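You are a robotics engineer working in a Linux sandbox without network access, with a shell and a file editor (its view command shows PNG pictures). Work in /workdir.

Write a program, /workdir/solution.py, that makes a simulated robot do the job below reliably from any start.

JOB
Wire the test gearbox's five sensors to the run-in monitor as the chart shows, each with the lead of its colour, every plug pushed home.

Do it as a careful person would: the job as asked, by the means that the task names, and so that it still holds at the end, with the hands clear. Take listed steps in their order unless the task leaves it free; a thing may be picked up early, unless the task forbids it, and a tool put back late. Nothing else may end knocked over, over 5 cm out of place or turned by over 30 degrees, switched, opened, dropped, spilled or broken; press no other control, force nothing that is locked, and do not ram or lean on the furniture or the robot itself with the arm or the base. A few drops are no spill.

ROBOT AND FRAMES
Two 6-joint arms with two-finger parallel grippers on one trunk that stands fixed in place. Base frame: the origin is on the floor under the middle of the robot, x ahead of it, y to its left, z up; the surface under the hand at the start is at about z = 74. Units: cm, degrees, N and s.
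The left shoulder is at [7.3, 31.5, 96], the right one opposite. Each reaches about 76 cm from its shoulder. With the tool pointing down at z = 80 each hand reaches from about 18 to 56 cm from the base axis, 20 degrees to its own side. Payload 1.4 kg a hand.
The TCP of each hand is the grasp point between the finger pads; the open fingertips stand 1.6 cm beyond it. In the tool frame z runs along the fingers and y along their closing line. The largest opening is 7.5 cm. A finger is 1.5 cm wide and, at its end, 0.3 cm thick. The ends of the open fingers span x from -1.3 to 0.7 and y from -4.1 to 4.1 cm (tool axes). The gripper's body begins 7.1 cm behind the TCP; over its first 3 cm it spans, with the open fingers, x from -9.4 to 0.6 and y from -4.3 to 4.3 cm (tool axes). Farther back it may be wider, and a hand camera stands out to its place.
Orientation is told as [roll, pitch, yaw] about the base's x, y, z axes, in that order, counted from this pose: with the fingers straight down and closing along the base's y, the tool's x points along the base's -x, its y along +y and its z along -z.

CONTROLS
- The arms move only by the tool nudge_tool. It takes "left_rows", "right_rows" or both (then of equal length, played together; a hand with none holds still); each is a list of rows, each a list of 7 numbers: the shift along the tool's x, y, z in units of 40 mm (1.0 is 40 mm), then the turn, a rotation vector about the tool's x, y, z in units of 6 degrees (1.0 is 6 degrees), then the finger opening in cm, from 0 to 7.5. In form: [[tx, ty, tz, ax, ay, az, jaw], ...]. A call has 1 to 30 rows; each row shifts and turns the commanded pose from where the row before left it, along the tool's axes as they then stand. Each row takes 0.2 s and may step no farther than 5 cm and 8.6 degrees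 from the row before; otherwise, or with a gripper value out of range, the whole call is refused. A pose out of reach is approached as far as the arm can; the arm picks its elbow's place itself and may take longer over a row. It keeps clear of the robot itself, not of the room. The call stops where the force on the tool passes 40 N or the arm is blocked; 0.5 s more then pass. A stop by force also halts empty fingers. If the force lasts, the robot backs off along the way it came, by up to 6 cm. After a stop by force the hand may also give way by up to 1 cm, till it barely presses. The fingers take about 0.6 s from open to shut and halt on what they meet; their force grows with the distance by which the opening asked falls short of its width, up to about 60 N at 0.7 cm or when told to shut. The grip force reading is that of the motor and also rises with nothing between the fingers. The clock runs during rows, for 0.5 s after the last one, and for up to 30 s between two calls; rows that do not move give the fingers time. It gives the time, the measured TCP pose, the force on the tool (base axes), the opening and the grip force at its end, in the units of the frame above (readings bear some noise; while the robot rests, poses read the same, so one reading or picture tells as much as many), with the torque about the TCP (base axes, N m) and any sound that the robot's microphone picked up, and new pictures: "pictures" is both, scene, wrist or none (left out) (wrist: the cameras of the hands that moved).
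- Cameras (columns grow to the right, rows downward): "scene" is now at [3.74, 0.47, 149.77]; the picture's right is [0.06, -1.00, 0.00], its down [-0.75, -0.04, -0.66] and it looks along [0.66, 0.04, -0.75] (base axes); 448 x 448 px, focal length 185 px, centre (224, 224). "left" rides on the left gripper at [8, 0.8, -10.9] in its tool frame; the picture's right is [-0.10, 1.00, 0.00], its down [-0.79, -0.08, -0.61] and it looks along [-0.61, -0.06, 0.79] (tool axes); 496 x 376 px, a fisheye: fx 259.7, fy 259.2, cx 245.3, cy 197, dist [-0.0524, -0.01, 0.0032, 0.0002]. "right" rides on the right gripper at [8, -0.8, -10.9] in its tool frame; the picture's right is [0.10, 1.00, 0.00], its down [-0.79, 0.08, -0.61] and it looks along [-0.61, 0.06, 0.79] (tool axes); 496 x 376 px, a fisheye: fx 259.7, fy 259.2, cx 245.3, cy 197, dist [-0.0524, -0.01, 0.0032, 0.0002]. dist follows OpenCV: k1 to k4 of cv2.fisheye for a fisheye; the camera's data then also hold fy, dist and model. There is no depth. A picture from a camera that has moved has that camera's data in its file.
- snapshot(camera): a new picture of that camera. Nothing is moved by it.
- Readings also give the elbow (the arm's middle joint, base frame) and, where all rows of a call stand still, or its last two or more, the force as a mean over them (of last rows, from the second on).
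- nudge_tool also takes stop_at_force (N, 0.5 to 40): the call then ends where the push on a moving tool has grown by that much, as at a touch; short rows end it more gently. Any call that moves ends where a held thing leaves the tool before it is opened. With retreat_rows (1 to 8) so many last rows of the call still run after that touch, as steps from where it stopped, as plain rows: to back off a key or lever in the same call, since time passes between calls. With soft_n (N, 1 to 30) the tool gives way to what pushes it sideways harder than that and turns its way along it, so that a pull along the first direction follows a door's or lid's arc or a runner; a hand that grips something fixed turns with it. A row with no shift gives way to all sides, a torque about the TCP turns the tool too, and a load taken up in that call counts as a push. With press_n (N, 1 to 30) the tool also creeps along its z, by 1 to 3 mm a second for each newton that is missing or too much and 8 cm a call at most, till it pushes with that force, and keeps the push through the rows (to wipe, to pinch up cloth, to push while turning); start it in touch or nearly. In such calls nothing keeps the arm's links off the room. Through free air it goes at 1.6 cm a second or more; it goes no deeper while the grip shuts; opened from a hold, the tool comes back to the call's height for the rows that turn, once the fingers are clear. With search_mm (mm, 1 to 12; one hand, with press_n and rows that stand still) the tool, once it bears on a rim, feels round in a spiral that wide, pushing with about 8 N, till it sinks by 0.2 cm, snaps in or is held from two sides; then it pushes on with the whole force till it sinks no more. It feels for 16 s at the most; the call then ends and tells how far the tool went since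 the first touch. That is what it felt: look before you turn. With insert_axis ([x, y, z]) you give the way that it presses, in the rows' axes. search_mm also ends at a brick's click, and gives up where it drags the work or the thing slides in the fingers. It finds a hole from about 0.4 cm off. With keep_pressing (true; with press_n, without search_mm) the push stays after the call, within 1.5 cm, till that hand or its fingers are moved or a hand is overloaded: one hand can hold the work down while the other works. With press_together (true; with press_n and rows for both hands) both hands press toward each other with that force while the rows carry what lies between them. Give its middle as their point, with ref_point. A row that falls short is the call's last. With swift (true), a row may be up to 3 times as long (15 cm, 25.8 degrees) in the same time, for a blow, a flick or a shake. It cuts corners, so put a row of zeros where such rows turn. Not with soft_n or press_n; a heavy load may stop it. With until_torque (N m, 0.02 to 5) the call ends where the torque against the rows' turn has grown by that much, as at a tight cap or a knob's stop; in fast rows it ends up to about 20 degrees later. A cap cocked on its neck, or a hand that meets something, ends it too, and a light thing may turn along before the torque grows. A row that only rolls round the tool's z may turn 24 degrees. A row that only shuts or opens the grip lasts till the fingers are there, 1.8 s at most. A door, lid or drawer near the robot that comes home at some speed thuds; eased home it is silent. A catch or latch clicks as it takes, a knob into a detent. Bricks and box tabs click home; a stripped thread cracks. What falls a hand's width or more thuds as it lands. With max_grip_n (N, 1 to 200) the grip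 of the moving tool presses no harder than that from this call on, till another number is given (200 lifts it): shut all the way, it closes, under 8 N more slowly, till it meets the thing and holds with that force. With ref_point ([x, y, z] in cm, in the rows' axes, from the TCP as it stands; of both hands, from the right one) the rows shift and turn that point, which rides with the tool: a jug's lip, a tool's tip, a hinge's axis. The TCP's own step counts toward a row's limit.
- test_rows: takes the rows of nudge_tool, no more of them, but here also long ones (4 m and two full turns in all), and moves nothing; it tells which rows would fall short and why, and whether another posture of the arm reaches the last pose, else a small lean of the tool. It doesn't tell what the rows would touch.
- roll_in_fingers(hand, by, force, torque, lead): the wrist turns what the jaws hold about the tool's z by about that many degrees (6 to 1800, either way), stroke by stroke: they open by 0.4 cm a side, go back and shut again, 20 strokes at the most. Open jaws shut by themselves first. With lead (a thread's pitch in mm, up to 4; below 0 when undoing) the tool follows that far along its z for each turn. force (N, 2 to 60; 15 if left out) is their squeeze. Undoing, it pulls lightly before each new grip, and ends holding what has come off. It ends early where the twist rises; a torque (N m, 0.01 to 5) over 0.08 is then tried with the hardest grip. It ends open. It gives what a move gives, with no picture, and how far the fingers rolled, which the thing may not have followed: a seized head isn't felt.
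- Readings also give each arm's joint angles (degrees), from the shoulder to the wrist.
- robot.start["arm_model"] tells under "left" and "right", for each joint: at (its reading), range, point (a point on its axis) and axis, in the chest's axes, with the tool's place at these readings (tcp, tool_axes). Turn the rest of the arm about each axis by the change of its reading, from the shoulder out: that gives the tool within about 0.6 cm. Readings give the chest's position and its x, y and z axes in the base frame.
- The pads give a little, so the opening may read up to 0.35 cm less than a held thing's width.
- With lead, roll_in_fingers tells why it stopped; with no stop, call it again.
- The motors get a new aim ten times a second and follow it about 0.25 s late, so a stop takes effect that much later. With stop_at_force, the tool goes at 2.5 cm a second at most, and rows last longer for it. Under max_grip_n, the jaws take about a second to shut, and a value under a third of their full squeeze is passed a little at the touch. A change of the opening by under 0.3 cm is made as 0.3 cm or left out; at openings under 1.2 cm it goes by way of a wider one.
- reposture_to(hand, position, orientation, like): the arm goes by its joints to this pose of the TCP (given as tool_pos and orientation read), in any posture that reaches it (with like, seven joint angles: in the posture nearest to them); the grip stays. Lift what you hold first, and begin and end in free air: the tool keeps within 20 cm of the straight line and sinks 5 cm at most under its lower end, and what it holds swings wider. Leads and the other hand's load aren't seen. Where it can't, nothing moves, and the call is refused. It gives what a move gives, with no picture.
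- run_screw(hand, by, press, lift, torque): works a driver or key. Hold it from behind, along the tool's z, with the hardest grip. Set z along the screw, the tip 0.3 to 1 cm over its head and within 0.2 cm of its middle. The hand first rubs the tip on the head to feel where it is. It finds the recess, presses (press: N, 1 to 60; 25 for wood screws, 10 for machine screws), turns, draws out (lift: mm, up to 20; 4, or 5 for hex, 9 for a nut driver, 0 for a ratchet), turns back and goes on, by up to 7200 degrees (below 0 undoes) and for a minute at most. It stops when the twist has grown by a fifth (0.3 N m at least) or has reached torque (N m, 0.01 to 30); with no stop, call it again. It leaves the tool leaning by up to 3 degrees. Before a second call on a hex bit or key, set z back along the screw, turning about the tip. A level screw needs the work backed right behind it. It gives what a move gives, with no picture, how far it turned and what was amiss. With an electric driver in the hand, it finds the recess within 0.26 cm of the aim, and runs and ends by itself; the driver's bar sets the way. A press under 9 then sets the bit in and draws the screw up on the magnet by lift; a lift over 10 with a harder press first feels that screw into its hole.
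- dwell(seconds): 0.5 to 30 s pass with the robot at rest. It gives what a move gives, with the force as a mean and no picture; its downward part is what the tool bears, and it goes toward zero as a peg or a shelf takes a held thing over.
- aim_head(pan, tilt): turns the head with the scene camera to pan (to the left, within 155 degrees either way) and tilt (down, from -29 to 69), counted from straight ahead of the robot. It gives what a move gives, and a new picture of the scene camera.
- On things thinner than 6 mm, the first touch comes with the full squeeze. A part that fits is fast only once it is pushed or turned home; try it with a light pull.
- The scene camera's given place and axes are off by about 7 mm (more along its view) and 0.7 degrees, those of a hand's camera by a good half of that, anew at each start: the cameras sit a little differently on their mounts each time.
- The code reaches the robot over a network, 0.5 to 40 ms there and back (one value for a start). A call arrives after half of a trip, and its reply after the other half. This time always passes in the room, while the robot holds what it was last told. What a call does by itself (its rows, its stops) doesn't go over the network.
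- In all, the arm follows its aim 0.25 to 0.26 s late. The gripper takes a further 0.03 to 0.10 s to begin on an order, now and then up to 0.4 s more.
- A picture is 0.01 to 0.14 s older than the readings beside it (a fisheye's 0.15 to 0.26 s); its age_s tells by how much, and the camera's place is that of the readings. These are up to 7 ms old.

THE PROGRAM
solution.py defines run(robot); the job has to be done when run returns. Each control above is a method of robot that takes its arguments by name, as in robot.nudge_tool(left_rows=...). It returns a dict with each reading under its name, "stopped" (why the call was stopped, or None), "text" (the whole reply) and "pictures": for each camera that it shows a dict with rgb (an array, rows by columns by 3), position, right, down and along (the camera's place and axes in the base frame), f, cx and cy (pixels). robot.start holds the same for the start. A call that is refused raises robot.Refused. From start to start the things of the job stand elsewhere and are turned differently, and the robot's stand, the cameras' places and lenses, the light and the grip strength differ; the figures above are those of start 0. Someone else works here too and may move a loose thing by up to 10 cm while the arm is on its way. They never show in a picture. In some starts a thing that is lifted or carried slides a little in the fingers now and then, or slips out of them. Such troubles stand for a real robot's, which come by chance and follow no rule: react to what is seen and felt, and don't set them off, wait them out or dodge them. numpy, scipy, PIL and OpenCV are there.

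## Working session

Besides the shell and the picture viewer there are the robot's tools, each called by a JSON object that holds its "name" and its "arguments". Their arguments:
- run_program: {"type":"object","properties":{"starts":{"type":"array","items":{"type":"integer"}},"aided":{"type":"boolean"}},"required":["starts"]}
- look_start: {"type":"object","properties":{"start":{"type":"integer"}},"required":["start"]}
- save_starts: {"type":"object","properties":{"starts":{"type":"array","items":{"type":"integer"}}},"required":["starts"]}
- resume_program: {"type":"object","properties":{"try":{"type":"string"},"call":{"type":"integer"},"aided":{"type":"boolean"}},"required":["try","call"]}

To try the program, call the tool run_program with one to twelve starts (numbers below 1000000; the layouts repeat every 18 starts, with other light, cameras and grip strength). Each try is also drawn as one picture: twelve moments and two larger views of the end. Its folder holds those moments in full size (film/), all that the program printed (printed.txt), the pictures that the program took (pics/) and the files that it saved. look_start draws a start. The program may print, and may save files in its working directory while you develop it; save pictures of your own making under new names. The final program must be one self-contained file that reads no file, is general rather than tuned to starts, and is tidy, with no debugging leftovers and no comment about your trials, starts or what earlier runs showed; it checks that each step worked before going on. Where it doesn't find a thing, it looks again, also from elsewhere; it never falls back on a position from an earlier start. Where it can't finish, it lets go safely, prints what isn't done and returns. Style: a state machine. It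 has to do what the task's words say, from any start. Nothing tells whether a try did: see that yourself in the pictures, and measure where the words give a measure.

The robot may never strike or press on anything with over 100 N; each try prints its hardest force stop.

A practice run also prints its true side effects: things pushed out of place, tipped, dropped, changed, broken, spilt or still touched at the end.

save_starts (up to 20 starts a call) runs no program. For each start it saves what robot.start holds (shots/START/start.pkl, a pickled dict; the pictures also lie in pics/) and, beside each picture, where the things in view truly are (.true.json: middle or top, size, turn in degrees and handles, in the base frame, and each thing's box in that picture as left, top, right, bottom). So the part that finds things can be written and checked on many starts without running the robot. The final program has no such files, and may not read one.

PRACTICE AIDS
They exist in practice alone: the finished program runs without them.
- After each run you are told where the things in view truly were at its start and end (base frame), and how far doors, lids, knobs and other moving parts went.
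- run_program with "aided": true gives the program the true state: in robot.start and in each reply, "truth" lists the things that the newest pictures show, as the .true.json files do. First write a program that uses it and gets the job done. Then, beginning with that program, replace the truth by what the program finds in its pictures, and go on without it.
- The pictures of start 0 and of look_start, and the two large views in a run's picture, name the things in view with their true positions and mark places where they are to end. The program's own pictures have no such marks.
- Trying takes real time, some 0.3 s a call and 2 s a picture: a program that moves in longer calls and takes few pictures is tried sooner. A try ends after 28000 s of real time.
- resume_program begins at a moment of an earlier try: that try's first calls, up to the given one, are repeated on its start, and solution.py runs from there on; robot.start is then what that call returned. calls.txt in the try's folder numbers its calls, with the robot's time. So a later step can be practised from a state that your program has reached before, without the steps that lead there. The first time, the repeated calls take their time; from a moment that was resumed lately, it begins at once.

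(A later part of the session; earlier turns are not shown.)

```bash
cd /workdir; ls; wc -l src/*.py exp/*.py; cat src/a_geom.py
```

```text
FILM
__pycache__
an1.py
an2.py
an3.py
ba1.py
ba2.py
ba3.py
ba4.py
ba5.py
base.py
build.sh
col1.py
core.py
crop.py
dev.py
exp
film.py
mont.py
pics
reach2.py
reach3.py
runs
shots
solution.py
src
start0
t1.py
t2.py
t3.py
t4.py
top.py
tp1.py
v
zoom.py
  163 src/a_geom.py
  314 src/b_arm.py
  132 src/c_stand.py
  161 src/d_plugs.py
  152 src/e_bench.py
  287 src/g_job.py
   25 exp/drive.py
   35 exp/e1.py
   13 exp/e10.py
   17 exp/e11.py
   13 exp/e12.py
   10 exp/e13.py
   15 exp/e2.py
   10 exp/e3.py
   18 exp/e4.py
   15 exp/e5.py
   13 exp/e6.py
   16 exp/e7.py
   16 exp/e8.py
   15 exp/e9.py
   51 exp/prim.py
 1491 total
import itertools

import cv2
import numpy as np
from scipy import ndimage
from scipy.optimize import linear_sum_assignment, minimize
from scipy.spatial.transform import Rotation

HANDS = ("left", "right")
COLOURS = ("yellow", "red", "blue", "green", "white")
SENSORS = ("SPEED", "INPUT", "LAYSHAFT", "OUTPUT", "OIL")

# The test stand (cm), in its own frame: origin on the bench under the CH 1 jack, x into the
# panels, y to the left.  Sockets 0-4 are the gearbox's sensors, 5-9 the monitor's channels.
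BENCH_Z = 74.0
SOCKET_HEIGHT = 5.0
SOCKET_Y = np.array([30.8, 25.6, 20.2, 14.6, 9.0, 0.0, -5.2, -10.4, -15.6, -20.8])

# A plug (cm), in its own frame: origin in the middle of the body, x along the pin, z up.
PLUG_HALF = np.array([1.4, 0.75, 0.75])
PLUG_ROUND = 0.2
PLUG_COLLAR = 1.6
PLUG_TIP = 4.6
PLUG_Z = BENCH_Z + PLUG_HALF[2]

# The corner of a fingertip that the hand's camera sees (tool frame; y is beyond half the opening).
FINGERTIP = np.array([0.55, 0.1, 1.55])


# ---------------------------------------------------------------- geometry

def rot(vector):
    """Rotation matrix of a rotation vector in degrees."""
    return cv2.Rodrigues(np.radians(np.asarray(vector, float)))[0]


def rotvec(matrix):
    return Rotation.from_matrix(matrix).as_rotvec(degrees=True)


def frame(position=(0, 0, 0), axes=None):
    pose = np.eye(4)
    pose[:3, 3] = position
    if axes is not None:
        pose[:3, :3] = axes
    return pose


def inverse(pose):
    return frame(-pose[:3, :3].T @ pose[:3, 3], pose[:3, :3].T)


def apply(pose, points):
    return np.asarray(points, float) @ pose[:3, :3].T + pose[:3, 3]


def shifted(pose, offset):
    return frame(pose[:3, 3] + offset, pose[:3, :3])


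def blend(a, b, share):
    turn = rot(share * rotvec(a[:3, :3].T @ b[:3, :3]))
    return frame(a[:3, 3] + share * (b[:3, 3] - a[:3, 3]), a[:3, :3] @ turn)


def separation(a, b):
    """Distance (cm) and angle (degrees) between two poses."""
    return np.linalg.norm(a[:3, 3] - b[:3, 3]), np.linalg.norm(rotvec(a[:3, :3].T @ b[:3, :3]))


def wrap(angle):
    return (angle + 180.0) % 360.0 - 180.0


def heading_of(pose):
    return np.degrees(np.arctan2(pose[1, 0], pose[0, 0]))


def level_pose(position, heading):
    return frame(position, rot([0, 0, heading]))


TOOL_DOWN = np.diag([-1.0, 1.0, -1.0])


def tool_pose(position, tilt=0.0, yaw=0.0):
    """Fingers leaning `tilt` degrees from straight down toward the direction `yaw`."""
    return frame(position, rot([0, 0, yaw]) @ rot([0, -tilt, 0]) @ TOOL_DOWN)


def grid(origin, across, down, width, height):
    """Points of a plane, as rows by columns by 3."""
    u, v = np.meshgrid(np.arange(width), np.arange(height))
    return np.asarray(origin, float) + u[..., None] * np.asarray(across) + v[..., None] * np.asarray(down)


def least_squares(residual, start, information, steps=6, probe=1e-3):
    """Outlier-tolerant Gauss-Newton fit with a Gaussian prior round `start`; gives values and covariance."""
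    values = np.array(start, float)
    for _ in range(steps):
        error = residual(values)
        slope = np.array([(residual(values + probe * e) - error) / probe for e in np.eye(len(values))]).T
        weight = 1.0 / (1.0 + (error / max(2.0, 2.0 * np.median(np.abs(error)))) ** 2)
        normal = slope.T @ (slope * weight[:, None]) + information
        values -= np.linalg.solve(normal, slope.T @ (weight * error) + information @ (values - start))
    return values, np.linalg.inv(normal)


class View:
    """A picture with the lens and the pose of the camera that took it."""

    def __init__(self, picture, pose=None):
        self.rgb = picture["rgb"]
        self.focal = np.array([picture["f"], picture.get("fy", picture["f"])], float)
        self.centre = np.array([picture["cx"], picture["cy"]], float) - 0.5
        self.fisheye = np.asarray(picture["dist"], float) if picture.get("model") == "fisheye" else None
        axes = np.array([picture["right"], picture["down"], picture["along"]], float).T
        self.given_pose = frame(picture["position"], Rotation.from_matrix(axes).as_matrix())
        self.pose = self.given_pose if pose is None else pose

    def _stretch(self, angle):
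        k, square = self.fisheye, angle * angle
        return 1 + square * (k[0] + square * (k[1] + square * (k[2] + square * k[3])))

    def project(self, points, pose=None):
        local = apply(inverse(self.pose if pose is None else pose), points)
        if self.fisheye is None:
            return self.centre + self.focal * local[..., :2] / np.maximum(local[..., 2:], 1e-6)
        radius = np.maximum(np.hypot(local[..., 0], local[..., 1]), 1e-9)
        angle = np.minimum(np.arctan2(radius, local[..., 2]), 1.5)
        return self.centre + self.focal * local[..., :2] * (angle * self._stretch(angle) / radius)[..., None]

    def rays(self, pixels):
        flat = (np.asarray(pixels, float) - self.centre) / self.focal
        radius = np.maximum(np.hypot(flat[..., 0], flat[..., 1]), 1e-9)
        angle = np.arctan(radius)
        if self.fisheye is not None:
            for _ in range(6):
                angle = radius / self._stretch(angle)
        local = np.concatenate([flat * (np.sin(angle) / radius)[..., None], np.cos(angle)[..., None]], -1)
        return local @ self.pose[:3, :3].T

    def hit(self, pixels, point, normal):
        """Where the rays of these pixels meet a plane."""
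        rays, eye = self.rays(pixels), self.pose[:3, 3]
        return eye + rays * (np.dot(np.asarray(point) - eye, normal) / (rays @ normal))[..., None]

    def within(self, pixels, margin=2.0):
        height, width = self.rgb.shape[:2]
        inside = ((pixels >= margin) & (pixels <= np.array([width, height]) - 1 - margin)).all(-1)
        if self.fisheye is not None:
            inside &= np.linalg.norm(pixels - self.centre, axis=-1) < 0.98 * self.focal[0] - margin
        return inside

    def sample(self, points, image=None):
        """The picture (or a map of its size) at a two-dimensional array of points."""
        return lookup(self.rgb if image is None else image, self.project(points))


def lookup(image, pixels):
    pixels = pixels.astype(np.float32)
    return cv2.remap(image.astype(np.float32), pixels[..., 0], pixels[..., 1], cv2.INTER_LINEAR)
```

```bash
cd /workdir; cat src/b_arm.py
```

```text
# ---------------------------------------------------------------- arms

class Chain:
    """Kinematics of one arm."""

    def __init__(self, start, hand):
        model = start["arm_model"][hand]
        chest = frame(start["chest position"], np.array(start["chest axes"], float).T)
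        self.used = [i for i, axis in enumerate(model["axis"]) if np.linalg.norm(axis) > 0.5]
        self.zero = np.array(model["at"], float)[self.used]
        self.low, self.high = np.array(model["range"], float)[self.used].T
        self.points = apply(chest, np.array(model["point"])[self.used])
        axes = np.array(model["axis"])[self.used] @ chest[:3, :3].T
        self.axes = axes / np.linalg.norm(axes, axis=1)[:, None]
        self.tool = chest @ frame(model["tcp"], Rotation.from_matrix(np.array(model["tool_axes"]).T).as_matrix())

    def linkage(self, angles):
        """Tool pose, and a point and the axis of each joint."""
        turn, shift, points, axes = np.eye(3), np.zeros(3), [], []
        for point, axis, angle in zip(self.points, self.axes, angles - self.zero):
            points.append(turn @ point + shift)
            axes.append(turn @ axis)
            step = rot(axis * angle)
            shift = shift + turn @ (point - step @ point)
            turn = turn @ step
        return frame(shift, turn) @ self.tool, np.array(points), np.array(axes)

    def forward(self, angles):
        return self.linkage(angles)[0]

    def jacobian(self, angles):
        """Tool pose, and its shift (cm) and turn (degrees) for each degree of each joint."""
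        pose, points, axes = self.linkage(angles)
        return pose, np.vstack([np.radians(np.cross(axes, pose[:3, 3] - points)).T, axes.T])

    def solve(self, goal, guess, margin=0.0, exact=True):
        """Joint angles for a tool pose; where it is out of reach, None or (not `exact`) the nearest ones."""
        angles, weight = np.array(guess, float), np.array([1, 1, 1, 0.3, 0.3, 0.3])
        for _ in range(40):
            pose, slope = self.jacobian(angles)
            error = weight * np.r_[goal[:3, 3] - pose[:3, 3], rotvec(goal[:3, :3] @ pose[:3, :3].T)]
            if np.linalg.norm(error) < 2e-3:
                return angles
            slope = slope * weight[:, None]
            step = slope.T @ np.linalg.solve(slope @ slope.T + 1e-4 * np.eye(6), error)
            moved = np.clip(angles + step * min(1.0, 30.0 / np.abs(step).max()), self.low + margin, self.high - margin)
            if np.abs(moved - angles).max() < 1e-4:
                break
            angles = moved
        return None if exact else angles


class Calibration:
    """Kalman filter for what the readings leave out.

    For each arm: constant joint offsets, posture-dependent joint offsets that fade as the arm
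    moves, and the seat of its camera.  Last come the test stand's x, y and heading.
    """

    OFFSET_MEAN = np.array([0.0, 1.3, -1.4, 0.0, 0.0, 0.0])
    OFFSET_SPREAD = np.array([0.6, 0.7, 0.7, 2.5, 2.0, 2.5])
    DRIFT_SPREAD = np.array([0.12, 0.15, 0.2, 0.3, 0.3, 0.25])
    SEAT_SPREAD = np.array([0.4, 0.4, 0.5, 0.45, 0.45, 0.45])

    def __init__(self):
        self.values = np.r_[np.tile(np.r_[self.OFFSET_MEAN, np.zeros(12)], 2), np.zeros(3)]
        spread = np.r_[np.tile(np.r_[self.OFFSET_SPREAD, self.DRIFT_SPREAD, self.SEAT_SPREAD], 2), 3.0, 4.0, 3.0]
        self.covariance = np.diag(spread ** 2)

    @staticmethod
    def slots(hand):
        return 18 * HANDS.index(hand) + np.arange(18)

    def stand(self, values=None):
        x, y, heading = (self.values if values is None else values)[-3:]
        return level_pose([x, y, BENCH_Z], heading)

    def fade(self, hand, travel):
        """The arm's joints have turned by `travel` degrees."""
        drift = self.slots(hand)[6:12]
        keep = np.exp(-np.linalg.norm(travel) / 120.0 - np.minimum(np.abs(travel), 1.0) * 0.1)
        self.values[drift] *= keep
        self.covariance[drift, :] *= keep[:, None]
        self.covariance[:, drift] *= keep[None, :]
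        self.covariance[drift, drift] += (1 - keep ** 2) * self.DRIFT_SPREAD ** 2

    def trial(self, hand, residual):
        """Values and covariance after a measurement; `residual` gives its errors in standard deviations."""
        used = np.r_[self.slots(hand), 36, 37, 38]
        information = np.linalg.inv(self.covariance[np.ix_(used, used)])
        gain = self.covariance[:, used] @ information

        def spread_out(part):
            return self.values + gain @ (part - self.values[used])

        part, covariance = least_squares(lambda p: residual(spread_out(p)), self.values[used], information, steps=4)
        return spread_out(part), self.covariance + gain @ (covariance - self.covariance[np.ix_(used, used)]) @ gain.T

    def update(self, hand, residual):
        self.values, self.covariance = self.trial(hand, residual)


class OutOfReach(Exception):
    """A pose that the arm cannot take."""


class Arm:
    """One arm, moved by true tool poses: calibration, backlash and joint friction are allowed for."""

    BACKLASH = np.array([0.23, 0.0, 0.0, 0.0, 0.38, 0.27])
    FRICTION = np.array([0.36, 0.85, 0.8, 0.8, 0.82, 0.85])
    COMPLIANCE = np.degrees(1.0 / np.array([80.0, 80.0, 80.0, 10.0, 10.0, 10.0]))

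    def __init__(self, robot, hand, calibration):
        self.robot, self.hand, self.calibration = robot, hand, calibration
        self.side = 1.0 if hand == "left" else -1.0
        self.chain = Chain(robot.start, hand)
        self.motor = np.array(robot.start[hand + "_joint angles"], float)[self.chain.used]
        self.command = self.motor.copy()
        self.slack = np.zeros(6)
        self.load = np.zeros(6)
        self.jaw = 7.5
        self.mount = None
        self.read(robot.start)

    # -- readings

    def read(self, reply):
        hand = self.hand
        turn = Rotation.from_euler("xyz", reply[hand + "_orientation"], degrees=True).as_matrix()
        self.reading = frame(reply[hand + "_tool_pos"], turn @ TOOL_DOWN)
        motor = np.array(reply[hand + "_joint angles"], float)[self.chain.used]
        pose, slope = self.chain.jacobian(motor)
        error = np.r_[self.reading[:3, 3] - pose[:3, 3], rotvec(self.reading[:3, :3] @ pose[:3, :3].T)]
        weight = np.array([3.0, 3.0, 3.0, 1.0, 1.0, 1.0])
        slope = slope * weight[:, None]
        motor += np.linalg.solve(slope.T @ slope + np.eye(6), slope.T @ (weight * error))
        self.travel = motor - self.motor
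        self.slack = np.clip(self.slack + self.travel, -self.BACKLASH, self.BACKLASH)
        self.calibration.fade(hand, self.travel)
        self.motor = motor
        self.width = reply[hand + "_gripper_width"]
        self.force = np.array(reply[hand + "_contact_force"], float)
        self.reply = reply

    def offsets(self, values=None):
        own = (self.calibration.values if values is None else values)[Calibration.slots(self.hand)]
        return own[:6] + own[6:12]

    def angles(self, values=None):
        return self.motor - self.slack + self.offsets(values)

    def tool(self, values=None):
        return self.chain.forward(self.angles(values))

    def seat(self, values=None):
        """The camera's pose in the tool frame."""
        own = (self.calibration.values if values is None else values)[Calibration.slots(self.hand)]
        return self.mount @ frame(own[12:15], rot(own[15:]))

    def camera(self, values=None):
        return self.tool(values) @ self.seat(values)

    def look(self):
        self.read(self.robot.dwell(seconds=0.5))
        view = View(self.robot.snapshot(camera=self.hand)["pictures"][self.hand])
        if self.mount is None:
            self.mount = inverse(self.reading) @ view.given_pose
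        view.pose = self.camera()
        return view

    # -- planning

    def posture(self, pose, margin=0.0):
        """True joint angles for a tool pose, elbow up; None where it is out of reach."""
        base = self.chain.points[0]
        wrist = apply(pose, [-4.3, 0, -17.0]) - base
        swing = np.degrees(np.arctan2(wrist[1], wrist[0])) * self.chain.axes[0, 2]
        guess = np.array([swing, 30.0, 100.0, 20.0, 90.0, 0.0])
        guess[5] = np.clip(-heading_of(inverse(self.chain.forward(guess)) @ pose), -110.0, 110.0)
        angles = self.chain.solve(pose, guess)
        if angles is None:
            return None
        motor = angles - self.offsets()
        room = min((motor - self.chain.low).min(), (self.chain.high - motor).min(), motor[2] - 15.0)
        return angles if room >= margin else None

    def bearing(self, position):
        """The direction from the shoulder to a place."""
        way = np.asarray(position)[:2] - self.chain.points[0, :2]
        return np.degrees(np.arctan2(way[1], way[0]))

    def facing(self, position, tilt, turn=0.0):
        """A tool pose whose fingers lean away from the shoulder, or `turn` degrees to the left of that."""
        return tool_pose(position, tilt, self.bearing(position) + turn)

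    # -- moving

    def take_over(self, pose):
        """Go to a pose by the joints, which also fixes the commanded pose."""
        orientation = Rotation.from_matrix(pose[:3, :3] @ TOOL_DOWN).as_euler("xyz", degrees=True)
        self.read(self.robot.reposture_to(hand=self.hand, position=pose[:3, 3].tolist(),
                                          orientation=orientation.tolist()))
        self.command = self.chain.solve(pose, self.motor)

    def send(self, commands, jaw=None, rest=1, **options):
        """Play commanded joint angles as rows; gives the reason why the arm stopped early, or None."""
        self.jaw = self.jaw if jaw is None else jaw
        rows, last = [], self.chain.forward(self.command)
        for command in commands:
            goal, origin = self.chain.forward(command), last
            distance, angle = separation(origin, goal)
            parts = int(max(distance / 4.8, angle / 8.3)) + 1
            for part in range(1, parts + 1):
                pose = blend(origin, goal, part / parts)
                step = inverse(last) @ pose
                rows.append(([*(step[:3, 3] / 4.0), *(rotvec(step[:3, :3]) / 6.0), self.jaw],
                             command if part == parts else None))
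                last = pose
        rows += [([0, 0, 0, 0, 0, 0, self.jaw], None)] * rest
        for first in range(0, len(rows), 30):
            batch = [[float(v) for v in row] for row, _ in rows[first:first + 30]]
            reply = self.robot.nudge_tool(**{self.hand + "_rows": batch}, **options)
            self.read(reply)
            if reply["stopped"]:
                self.command, self.load = self.motor.copy(), np.zeros(6)
                return reply["stopped"]
        if len(commands):
            self.command = np.array(commands[-1])
        return None

    def strain(self, angles, point, force):
        """How far the joints give (degrees) when a point of the tool pushes with this force."""
        pose, points, axes = self.chain.linkage(angles)
        return self.COMPLIANCE * np.sum(axes * np.cross(apply(pose, point) - points, force), axis=1) / 100.0

    def follow(self, path, jaw=None, rest=2, loads=None, **options):
        """Follow true joint angles, leading each joint by its play, its friction and the load it is to bear."""
        offsets, reached = self.offsets(), self.angles()
        command, commands = self.command - self.load, []
        for index, angles in enumerate(path):
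            moving = np.abs(angles - reached) > 0.1
            lead = np.sign(angles - reached) * (self.BACKLASH + self.FRICTION)
            reached = np.where(moving, angles, reached)
            command = np.where(moving, angles - offsets + lead, command)
            self.load = np.zeros(6) if loads is None else loads[index]
            commands.append(np.clip(command + self.load, self.chain.low + 0.2, self.chain.high - 0.2))
        return self.send(commands, jaw, rest, **options)

    def line(self, poses, step=3.0):
        """True joint angles along straight lines through these poses."""
        path, angles, origin = [], self.angles(), self.tool()
        for goal in poses:
            distance, angle = separation(origin, goal)
            parts = int(max(distance / step, angle / (2.0 * step))) + 1
            for part in range(1, parts + 1):
                angles = self.chain.solve(blend(origin, goal, part / parts), angles, margin=-4.0)
                if angles is None:
                    raise OutOfReach
                path.append(angles)
            origin = goal
        return path

    def move(self, *poses, step=3.0, jaw=None, **options):
        return self.follow(self.line(poses, step), jaw, **options)

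    def glide(self, *poses, jaw=None, step=4.0):
        """Go through these poses on straight lines, turning the way round that the joints allow."""
        path, angles, origin = [], self.angles(), self.tool()
        for pose in poses:
            first, last = angles, self.posture(pose)
            if last is None:
                raise OutOfReach
            parts = int(max(separation(origin, pose)[0] / step, np.abs(last - first).max() / (1.8 * step))) + 1
            for share in np.arange(1, parts + 1) / parts:
                between = first + share * (last - first)
                goal = frame(blend(origin, pose, share)[:3, 3], self.chain.forward(between)[:3, :3])
                angles = self.chain.solve(goal, between, exact=False)
                path.append(angles)
            origin = pose
        return self.follow(path, jaw)

    def settle(self, pose, point=(0, 0, 0), slack=(0.1, 0.1, 0.1), lean=2.0, tries=6):
        """Bring a point of the tool to within `slack` (cm, base axes) of its place at this pose.

        The joints stick and slip, so each correction uses as few and as short levers as will do.
        """
        weight = 1.0 / np.r_[slack, lean, lean, lean]
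        for _ in range(tries):
            tool, points, axes = self.chain.linkage(self.angles())
            spot = apply(tool, point)
            error = weight * np.r_[apply(pose, point) - spot, rotvec(pose[:3, :3] @ tool[:3, :3].T)]
            if np.abs(error).max() < 1.0:
                break
            slope = weight[:, None] * np.vstack([np.radians(np.cross(axes, spot - points)).T, axes.T])
            options = []
            for chosen in itertools.product((0.0, 1.0), repeat=6):
                part = slope * chosen
                step = np.linalg.solve(part.T @ part + 0.01 * np.eye(6), part.T @ error)
                options.append((np.sum((error - part @ step) ** 2) + np.sum((0.17 * part) ** 2), step))
            step = min(options[1:], key=lambda option: option[0])[1]
            way = np.sign(step) * (np.abs(step) > 0.03)
            aim = self.motor - self.slack + step + way * (self.BACKLASH + self.FRICTION)
            aim = np.where((aim - self.command) * way < 0.15, self.command + 0.15 * way, aim)
            eased = self.motor + np.clip(self.command - self.motor, -0.6 * self.FRICTION, 0.6 * self.FRICTION)
            stopped = self.send([np.where(way != 0, aim, eased)], rest=2)
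            if stopped:
                return stopped
        return None

    def grip(self, jaw, **options):
        return self.send([], jaw, rest=2, **options)
```

```bash
cd /workdir; cat src/c_stand.py src/d_plugs.py
```

```text
# ---------------------------------------------------------------- seeing the sockets and the fingertips

def socket_points(stand):
    return apply(stand, np.c_[np.zeros(10), SOCKET_Y, np.full(10, SOCKET_HEIGHT)])


def hole_score(grey, cell):
    """How much darker each spot is than the darkest side of the ring round it."""
    reach = int(0.9 / cell) + 1
    y, x = np.mgrid[-reach:reach + 1, -reach:reach + 1] * cell
    radius, angle = np.hypot(x, y), np.arctan2(y, x)
    masks = [radius < 0.24]
    masks += [(radius > 0.52) & (radius < 0.85) & (np.cos(angle - k * np.pi / 4) > 0.9) for k in range(8)]
    means = [cv2.filter2D(grey, -1, (mask / mask.sum()).astype(np.float32)) for mask in masks]
    return np.log((np.min(means[1:], axis=0) + 4) / (means[0] + 4))


def hole_candidates(view, stand, reach):
    """Likely holes near the row of sockets: their y, z in the stand's frame, and their scores."""
    cell, top, left = 0.07, SOCKET_HEIGHT + reach + 1.0, SOCKET_Y[0] + 2.0 * reach + 1.0
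    width, height = int((np.ptp(SOCKET_Y) + 4.0 * reach + 2.0) / cell), int((2.0 * reach + 2.0) / cell)
    points = apply(stand, grid([0, left, top], [0, -cell, 0], [0, 0, -cell], width, height))
    score = hole_score(view.sample(points).mean(2), cell)
    rows, columns = np.nonzero((score == ndimage.maximum_filter(score, 11)) & (score > 0.3))
    rays = points[rows, columns] - view.pose[:3, 3]
    usable = view.within(view.project(points[rows, columns]), 8.0)
    usable &= rays @ stand[:3, 0] > 0.6 * np.linalg.norm(rays, axis=1)
    return np.c_[left - columns * cell, top - rows * cell][usable], score[rows, columns][usable]


def hole_pixel(view, stand, spot):
    """The middle of a hole near this y, z of the stand, as a pixel."""
    cell, reach = 0.04, 25
    y, x = np.mgrid[-reach:reach + 1, -reach:reach + 1] * cell
    radius = np.hypot(x, y)
    for _ in range(3):
        points = np.stack([np.zeros_like(x), spot[0] - x, spot[1] - y], -1)
        grey = view.sample(apply(stand, points)).mean(2)
        rim, core = np.percentile(grey[(radius > 0.5) & (radius < 0.8)], 25), grey[radius < 0.2].mean()
        weight = np.clip((rim - grey) / max(rim - core, 1.0) - 0.25, 0, 0.6) * (radius < 0.58) + 1e-9
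        spot = spot - np.array([(weight * x).sum(), (weight * y).sum()]) / weight.sum()
    return view.project(apply(stand, [0, *spot]))


def find_sockets(view, stand, reach, among):
    """Match holes to the row of sockets, which may be off by `reach` cm.  Gives {socket: pixel}."""
    spots, scores = hole_candidates(view, stand, reach)
    best, best_score = {}, 0.0
    for seed, socket in itertools.product(range(len(spots)), among):
        offset = spots[seed] - [SOCKET_Y[socket], SOCKET_HEIGHT]
        if abs(offset[0]) > 2.0 * reach or abs(offset[1]) > reach:
            continue
        pairs = {socket: seed}
        for other in sorted(among, key=lambda other: abs(SOCKET_Y[other] - SOCKET_Y[socket]))[1:]:
            known = np.array(list(pairs))
            span = SOCKET_Y[known] - SOCKET_Y[other]
            offsets = spots[list(pairs.values())] - np.c_[SOCKET_Y[known], np.full(len(known), SOCKET_HEIGHT)]
            terms = np.c_[np.ones(len(known)), span] / (1.0 + np.abs(span))[:, None]
            trend = np.linalg.solve(terms.T @ terms + np.diag([0, 0.02]),
                                    terms.T @ (offsets / (1.0 + np.abs(span))[:, None]))
            miss = np.linalg.norm((spots - trend[0] - [SOCKET_Y[other], SOCKET_HEIGHT]) * [1, 1.6], axis=1)
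            if miss.min() < 0.35 + 0.15 * min(reach, 4.0):
                pairs[other] = miss.argmin()
        total = sum(min(scores[i], 0.8) + 0.5 for i in pairs.values()) - 0.1 * np.linalg.norm(offset) / reach
        if total > best_score:
            best, best_score = pairs, total
    return {int(socket): hole_pixel(view, stand, spots[i]) for socket, i in best.items()}


def register(arm, view, reach=1.0, least=2, among=range(10)):
    """Correct the calibration, and the view's pose, by the sockets in the picture; gives those that fitted."""
    calibration = arm.calibration
    found = find_sockets(view, calibration.stand(), reach, among)
    while len(found) >= least:
        sockets, pixels = list(found), np.array(list(found.values()))

        def residual(values):
            seen = view.project(socket_points(calibration.stand(values))[sockets], arm.camera(values))
            return (seen - pixels).ravel() / 0.3

        values, covariance = calibration.trial(arm.hand, residual)
        misses = np.linalg.norm(residual(values).reshape(-1, 2), axis=1)
        if misses.max() < 3.5:
            change = values - calibration.values
            if change @ np.linalg.solve(calibration.covariance, change) > 60.0:
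                return []
            calibration.values, calibration.covariance = values, covariance
            view.pose = arm.camera()
            return sockets
        del found[sockets[misses.argmax()]]
    return []


def fingertip_pixel(view, guess):
    """The point of the dark finger that ends near this pixel, or None."""
    zoom, half = 4, 26
    patch = cv2.getRectSubPix(view.rgb, (2 * half + 1, 2 * half + 1), tuple(map(float, guess))).max(2)
    patch = cv2.resize(cv2.GaussianBlur(patch.astype(np.float32), (0, 0), 0.6), None, fx=zoom, fy=zoom,
                       interpolation=cv2.INTER_CUBIC)
    dark, light = np.percentile(patch[-8 * zoom:], 15), np.median(patch[:12 * zoom])
    if light < 1.6 * dark + 10:
        return None
    labels, _ = ndimage.label(patch < (dark + light) / 2)
    touching = np.bincount(labels[-1], minlength=2)[1:]
    if not touching.any():
        return None
    rows, columns = np.nonzero(labels == touching.argmax() + 1)
    near = rows < rows.min() + 1.5 * zoom
    if rows.min() < 2 * zoom or np.ptp(columns[rows < rows.min() + 6 * zoom]) > 14 * zoom:
        return None
    return guess - half + (np.array([columns[near].mean(), rows.min()]) + 0.5) / zoom - 0.5


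def register_fingers(arm, view):
    """Correct the camera's seat by the two open fingertips; tells whether both were seen."""
    tips = np.array([[FINGERTIP[0], side * (arm.width / 2 + FINGERTIP[1]), FINGERTIP[2]] for side in (-1, 1)])
    pixels = [fingertip_pixel(view, guess) for guess in view.project(tips, arm.seat())]
    if any(pixel is None for pixel in pixels):
        return False

    def residual(values):
        return (view.project(tips, arm.seat(values)) - pixels).ravel() / 0.5

    values, covariance = arm.calibration.trial(arm.hand, residual)
    change = values - arm.calibration.values
    if change @ np.linalg.solve(arm.calibration.covariance, change) > 30.0:
        return False
    arm.calibration.values, arm.calibration.covariance = values, covariance
    view.pose = arm.camera()
    return True



# ---------------------------------------------------------------- seeing the plugs

def box_points(low, high):
    return np.array(list(itertools.product(*zip(low, high))), float)


def lathe_points(*rings):
    turn = np.linspace(0, 2 * np.pi, 12, endpoint=False)
    return np.vstack([np.c_[np.full(12, x), radius * np.cos(turn), radius * np.sin(turn)] for x, radius in rings])


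BODY = np.vstack([box_points(-half, half) for half in PLUG_HALF - PLUG_ROUND * np.r_[1 - np.eye(3), [[0.42] * 3],
                                                                                    0.3 + 0.7 * np.eye(3)]])
RELIEF = lathe_points((-PLUG_HALF[0], 0.45), (-2.8, 0.24))
PIN = lathe_points((PLUG_COLLAR, 0.3), (PLUG_TIP - 0.2, 0.3), (PLUG_TIP, 0.1))
BEYOND_PIN = box_points([PLUG_TIP + 0.6, -0.7, -0.4], [PLUG_TIP + 1.6, 0.7, -0.1])

# What stands on the bench, and the bench's top (stand frame).
MONITOR = box_points([0, -24.2, 0], [13.0, 3.3, 13.7])
SENSOR_ROW = box_points([0, 5.0, 0], [4.0, 35.0, 9.0])
GEARBOX = box_points([3.0, 5.0, 0], [16.0, 35.0, 19.0])
BENCH_LOW, BENCH_HIGH = np.array([-20.0, -56.0]), np.array([40.0, 64.0])


def ramp(values, low, high):
    return np.clip((values - low) / (high - low), 0.0, 1.0)


def fill(canvas, pixels, value=1.0):
    hull = cv2.convexHull(np.round(np.clip(pixels, -2000, 2000) * 16).astype(np.int32))
    return cv2.fillConvexPoly(canvas, hull, value, cv2.LINE_8, 4)


class Sight:
    """What a view shows: for each pixel, how much it has of each lead's colour and of bare metal."""

    def __init__(self, view):
        self.view = view
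        logs = np.log(cv2.GaussianBlur(view.rgb.astype(np.float32), (0, 0), 0.6) + 6.0)
        warm, cool, light = logs[..., 0] - logs[..., 1], logs[..., 1] - logs[..., 2], logs.max(2)
        wood = (warm > 0.11) & (warm < 0.42) & (cool > 0.18) & (cool < 0.62) & (light > 4.0)
        wood_warm, wood_cool, wood_light = [np.median(part[wood]) if wood.sum() > 500 else usual
                                            for part, usual in ((warm, 0.23), (cool, 0.34), (light, 4.8))]
        grey = 1.0 - ramp(np.hypot(warm - 0.02, cool - 0.03) / np.hypot(wood_warm, wood_cool), 0.3, 0.65)
        lit = ramp(light, 2.7, 3.1)
        self.maps = {
            "red": ramp(warm - wood_warm, 0.25, 0.6) * (1.0 - ramp(cool - wood_cool, 0.3, 0.6)) * lit,
            "green": ramp(-warm, 0.0, 0.35) * ramp(cool, 0.0, 0.15) * lit,
            "blue": ramp(-cool, 0.05, 0.35) * lit,
            "yellow": ramp(cool - wood_cool, 0.15, 0.45) * ramp(warm, -0.15, -0.02) * ramp(-warm, -0.7, -0.5) * lit,
            "white": grey * ramp(light - wood_light, -0.45, -0.2),
            "metal": grey * ramp(light - wood_light, -0.9, -0.6)}
        self.wood = wood
        self.shown = (1.0 - grey * (1.0 - ramp(light - wood_light, -0.9, -0.6))) * lit
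        rows, columns = np.indices(light.shape)
        self.shown *= view.within(np.stack([columns, rows], -1))

    def hide(self, corners):
        """Leave out what the hull of these points covers in the picture."""
        pairs = np.array(list(itertools.combinations(corners, 2)))
        shares = np.linspace(0, 1, 7)[:, None, None]
        points = (pairs[:, 0] * shares + pairs[:, 1] * (1 - shares)).reshape(-1, 3)
        points = points[apply(inverse(self.view.pose), points)[:, 2] > 1.0]
        if len(points) > 2:
            fill(self.shown, self.view.project(points), 0.0)

    def from_above(self, points, name):
        pixels = self.view.project(points)
        return lookup(self.maps[name] * self.shown, pixels), lookup(self.shown, pixels)

    def match(self, colour, centre, headings, reach, cell):
        """The pose of a plug lying near `centre` that fits best, how well it fits and how much of it is seen."""
        half, room = int(7.0 / cell), int(reach / cell)
        size, eye = 2 * (half + room) + 1, self.view.pose[:3, 3] - centre
        points = grid(centre - [(half + room) * cell, (half + room) * cell, 0], [cell, 0, 0], [0, cell, 0], size, size)
        own, shown = self.from_above(points, colour)
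        own, metal = 2 * own - shown, 2 * self.from_above(points, "metal")[0] - shown
        band = cv2.getStructuringElement(cv2.MORPH_ELLIPSE, (2 * int(0.5 / cell) + 1,) * 2)
        best = (-np.inf,)
        for heading in headings:
            parts = []
            for part in (BODY, RELIEF, PIN, BEYOND_PIN):
                part = part @ rot([0, 0, heading]).T
                flat = eye[:2] + (part[:, :2] - eye[:2]) * (eye[2] / (eye[2] - part[:, 2:]))
                parts.append(fill(np.zeros((2 * half + 1,) * 2, np.float32), flat / cell + half))
            plastic = np.maximum(parts[0], parts[1])
            pin = parts[2] * (1 - plastic)
            whole = plastic + pin
            own_shape = plastic - (cv2.dilate(plastic, band) - plastic) * (1 - pin * (colour == "white"))
            own_shape -= pin * (colour != "white")
            pin_shape = pin - 0.4 * cv2.dilate(pin, band) * (1 - whole)
            fits = cv2.matchTemplate(own, own_shape, cv2.TM_CCORR) + cv2.matchTemplate(metal, pin_shape, cv2.TM_CCORR)
            if colour == "white":
                fits -= 3.0 * cv2.matchTemplate(own + shown, parts[3], cv2.TM_CCORR)
            row, column = np.unravel_index(fits.argmax(), fits.shape)
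            fit = fits[row, column] / (np.abs(own_shape).sum() + np.abs(pin_shape).sum())
            if fit > best[0]:
                window = np.s_[row:row + 2 * half + 1, column:column + 2 * half + 1]
                filled = ((own + shown)[window] * parts[0]).sum() / (2 * parts[0].sum())
                best = (fit, filled, level_pose(points[row + half, column + half], heading))
        return best

    def plug_near(self, colour, centre):
        """Like `match`, for any heading."""
        pose = self.match(colour, centre, range(0, 360, 12), 1.0, 0.15)[2]
        pose = self.match(colour, pose[:3, 3], heading_of(pose) + np.arange(-9, 10, 3), 0.4, 0.08)[2]
        return self.match(colour, pose[:3, 3], heading_of(pose) + np.arange(-2, 3), 0.2, 0.05)

    def plugs(self, colour, stand, reach=42.0):
        """The plugs of this colour that lie on the bench, best fit first."""
        cell, low = 0.2, BENCH_LOW - 3.0
        width, height = ((BENCH_HIGH + 3.0 - low) / cell).astype(int)
        points = apply(stand, grid([*low, PLUG_HALF[2]], [cell, 0, 0], [0, cell, 0], width, height))
        rays = points - self.view.pose[:3, 3]
        distance = np.linalg.norm(rays, axis=-1)
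        own = self.from_above(points, colour)[0] * (distance < reach) * (-rays[..., 2] > 0.4 * distance)
        solid = cv2.GaussianBlur(own, (0, 0), 0.5 / cell)
        peaks = np.nonzero((solid == ndimage.maximum_filter(solid, 13)) & (solid > 0.62))
        found = []
        for index in np.argsort(-solid[peaks])[:8]:
            fit, filled, pose = self.plug_near(colour, points[peaks][index])
            if fit > 0.35 and filled > 0.6:
                found.append((fit, filled, pose))
        found.sort(key=lambda item: -item[0])
        return [item for index, item in enumerate(found)
                if all(separation(item[2], other[2])[0] > 1.4 for other in found[:index])]


def fit_outline(sights, colour, place, spread):
    """Fit a plug's outline to close views.

    `place` turns values that lie within about `spread` of zero into the plug's pose.  Gives the best
    pose, and the share of its outline's area in the last view that has the plug's colour.
    """
    zoom, spread, patches = 3, np.asarray(spread, float), []
    for sight in sights:
        pixels = sight.view.project(apply(place(0 * spread), np.vstack([BODY, RELIEF])))
        low = np.floor(pixels.min(0)) - 24
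        width, height = (zoom * np.minimum(np.ceil(pixels.max(0)) + 24 - low, 160)).astype(int)
        own = lookup(sight.maps["metal" if colour == "white" else colour],
                     grid(low, [1 / zoom, 0], [0, 1 / zoom], width, height))
        patches.append((sight.view, low, 2 * own - 1))

    def covered(values):
        pose = place(values)
        for view, low, signed in patches:
            canvas = np.zeros(signed.shape, np.uint8)
            for part in (BODY, RELIEF):
                fill(canvas, (view.project(apply(pose, part)) - low) * zoom, 1)
            yield signed[canvas > 0]

    def score(values):
        return sum(part.sum() for part in covered(values)) / zoom ** 2 - 3.0 * np.sum((values / spread) ** 2)

    values = minimize(lambda v: -score(v * spread), 0 * spread, method="Nelder-Mead",
                      options={"initial_simplex": np.vstack([np.eye(len(spread)), -0.3 + 0 * spread]),
                               "xatol": 0.03, "fatol": 0.3, "maxfev": 300}).x * spread
    last = list(covered(values))[-1]
    return place(values), (1 + last.sum() / max(len(last), 1)) / 2 * (len(last) > 0)
```

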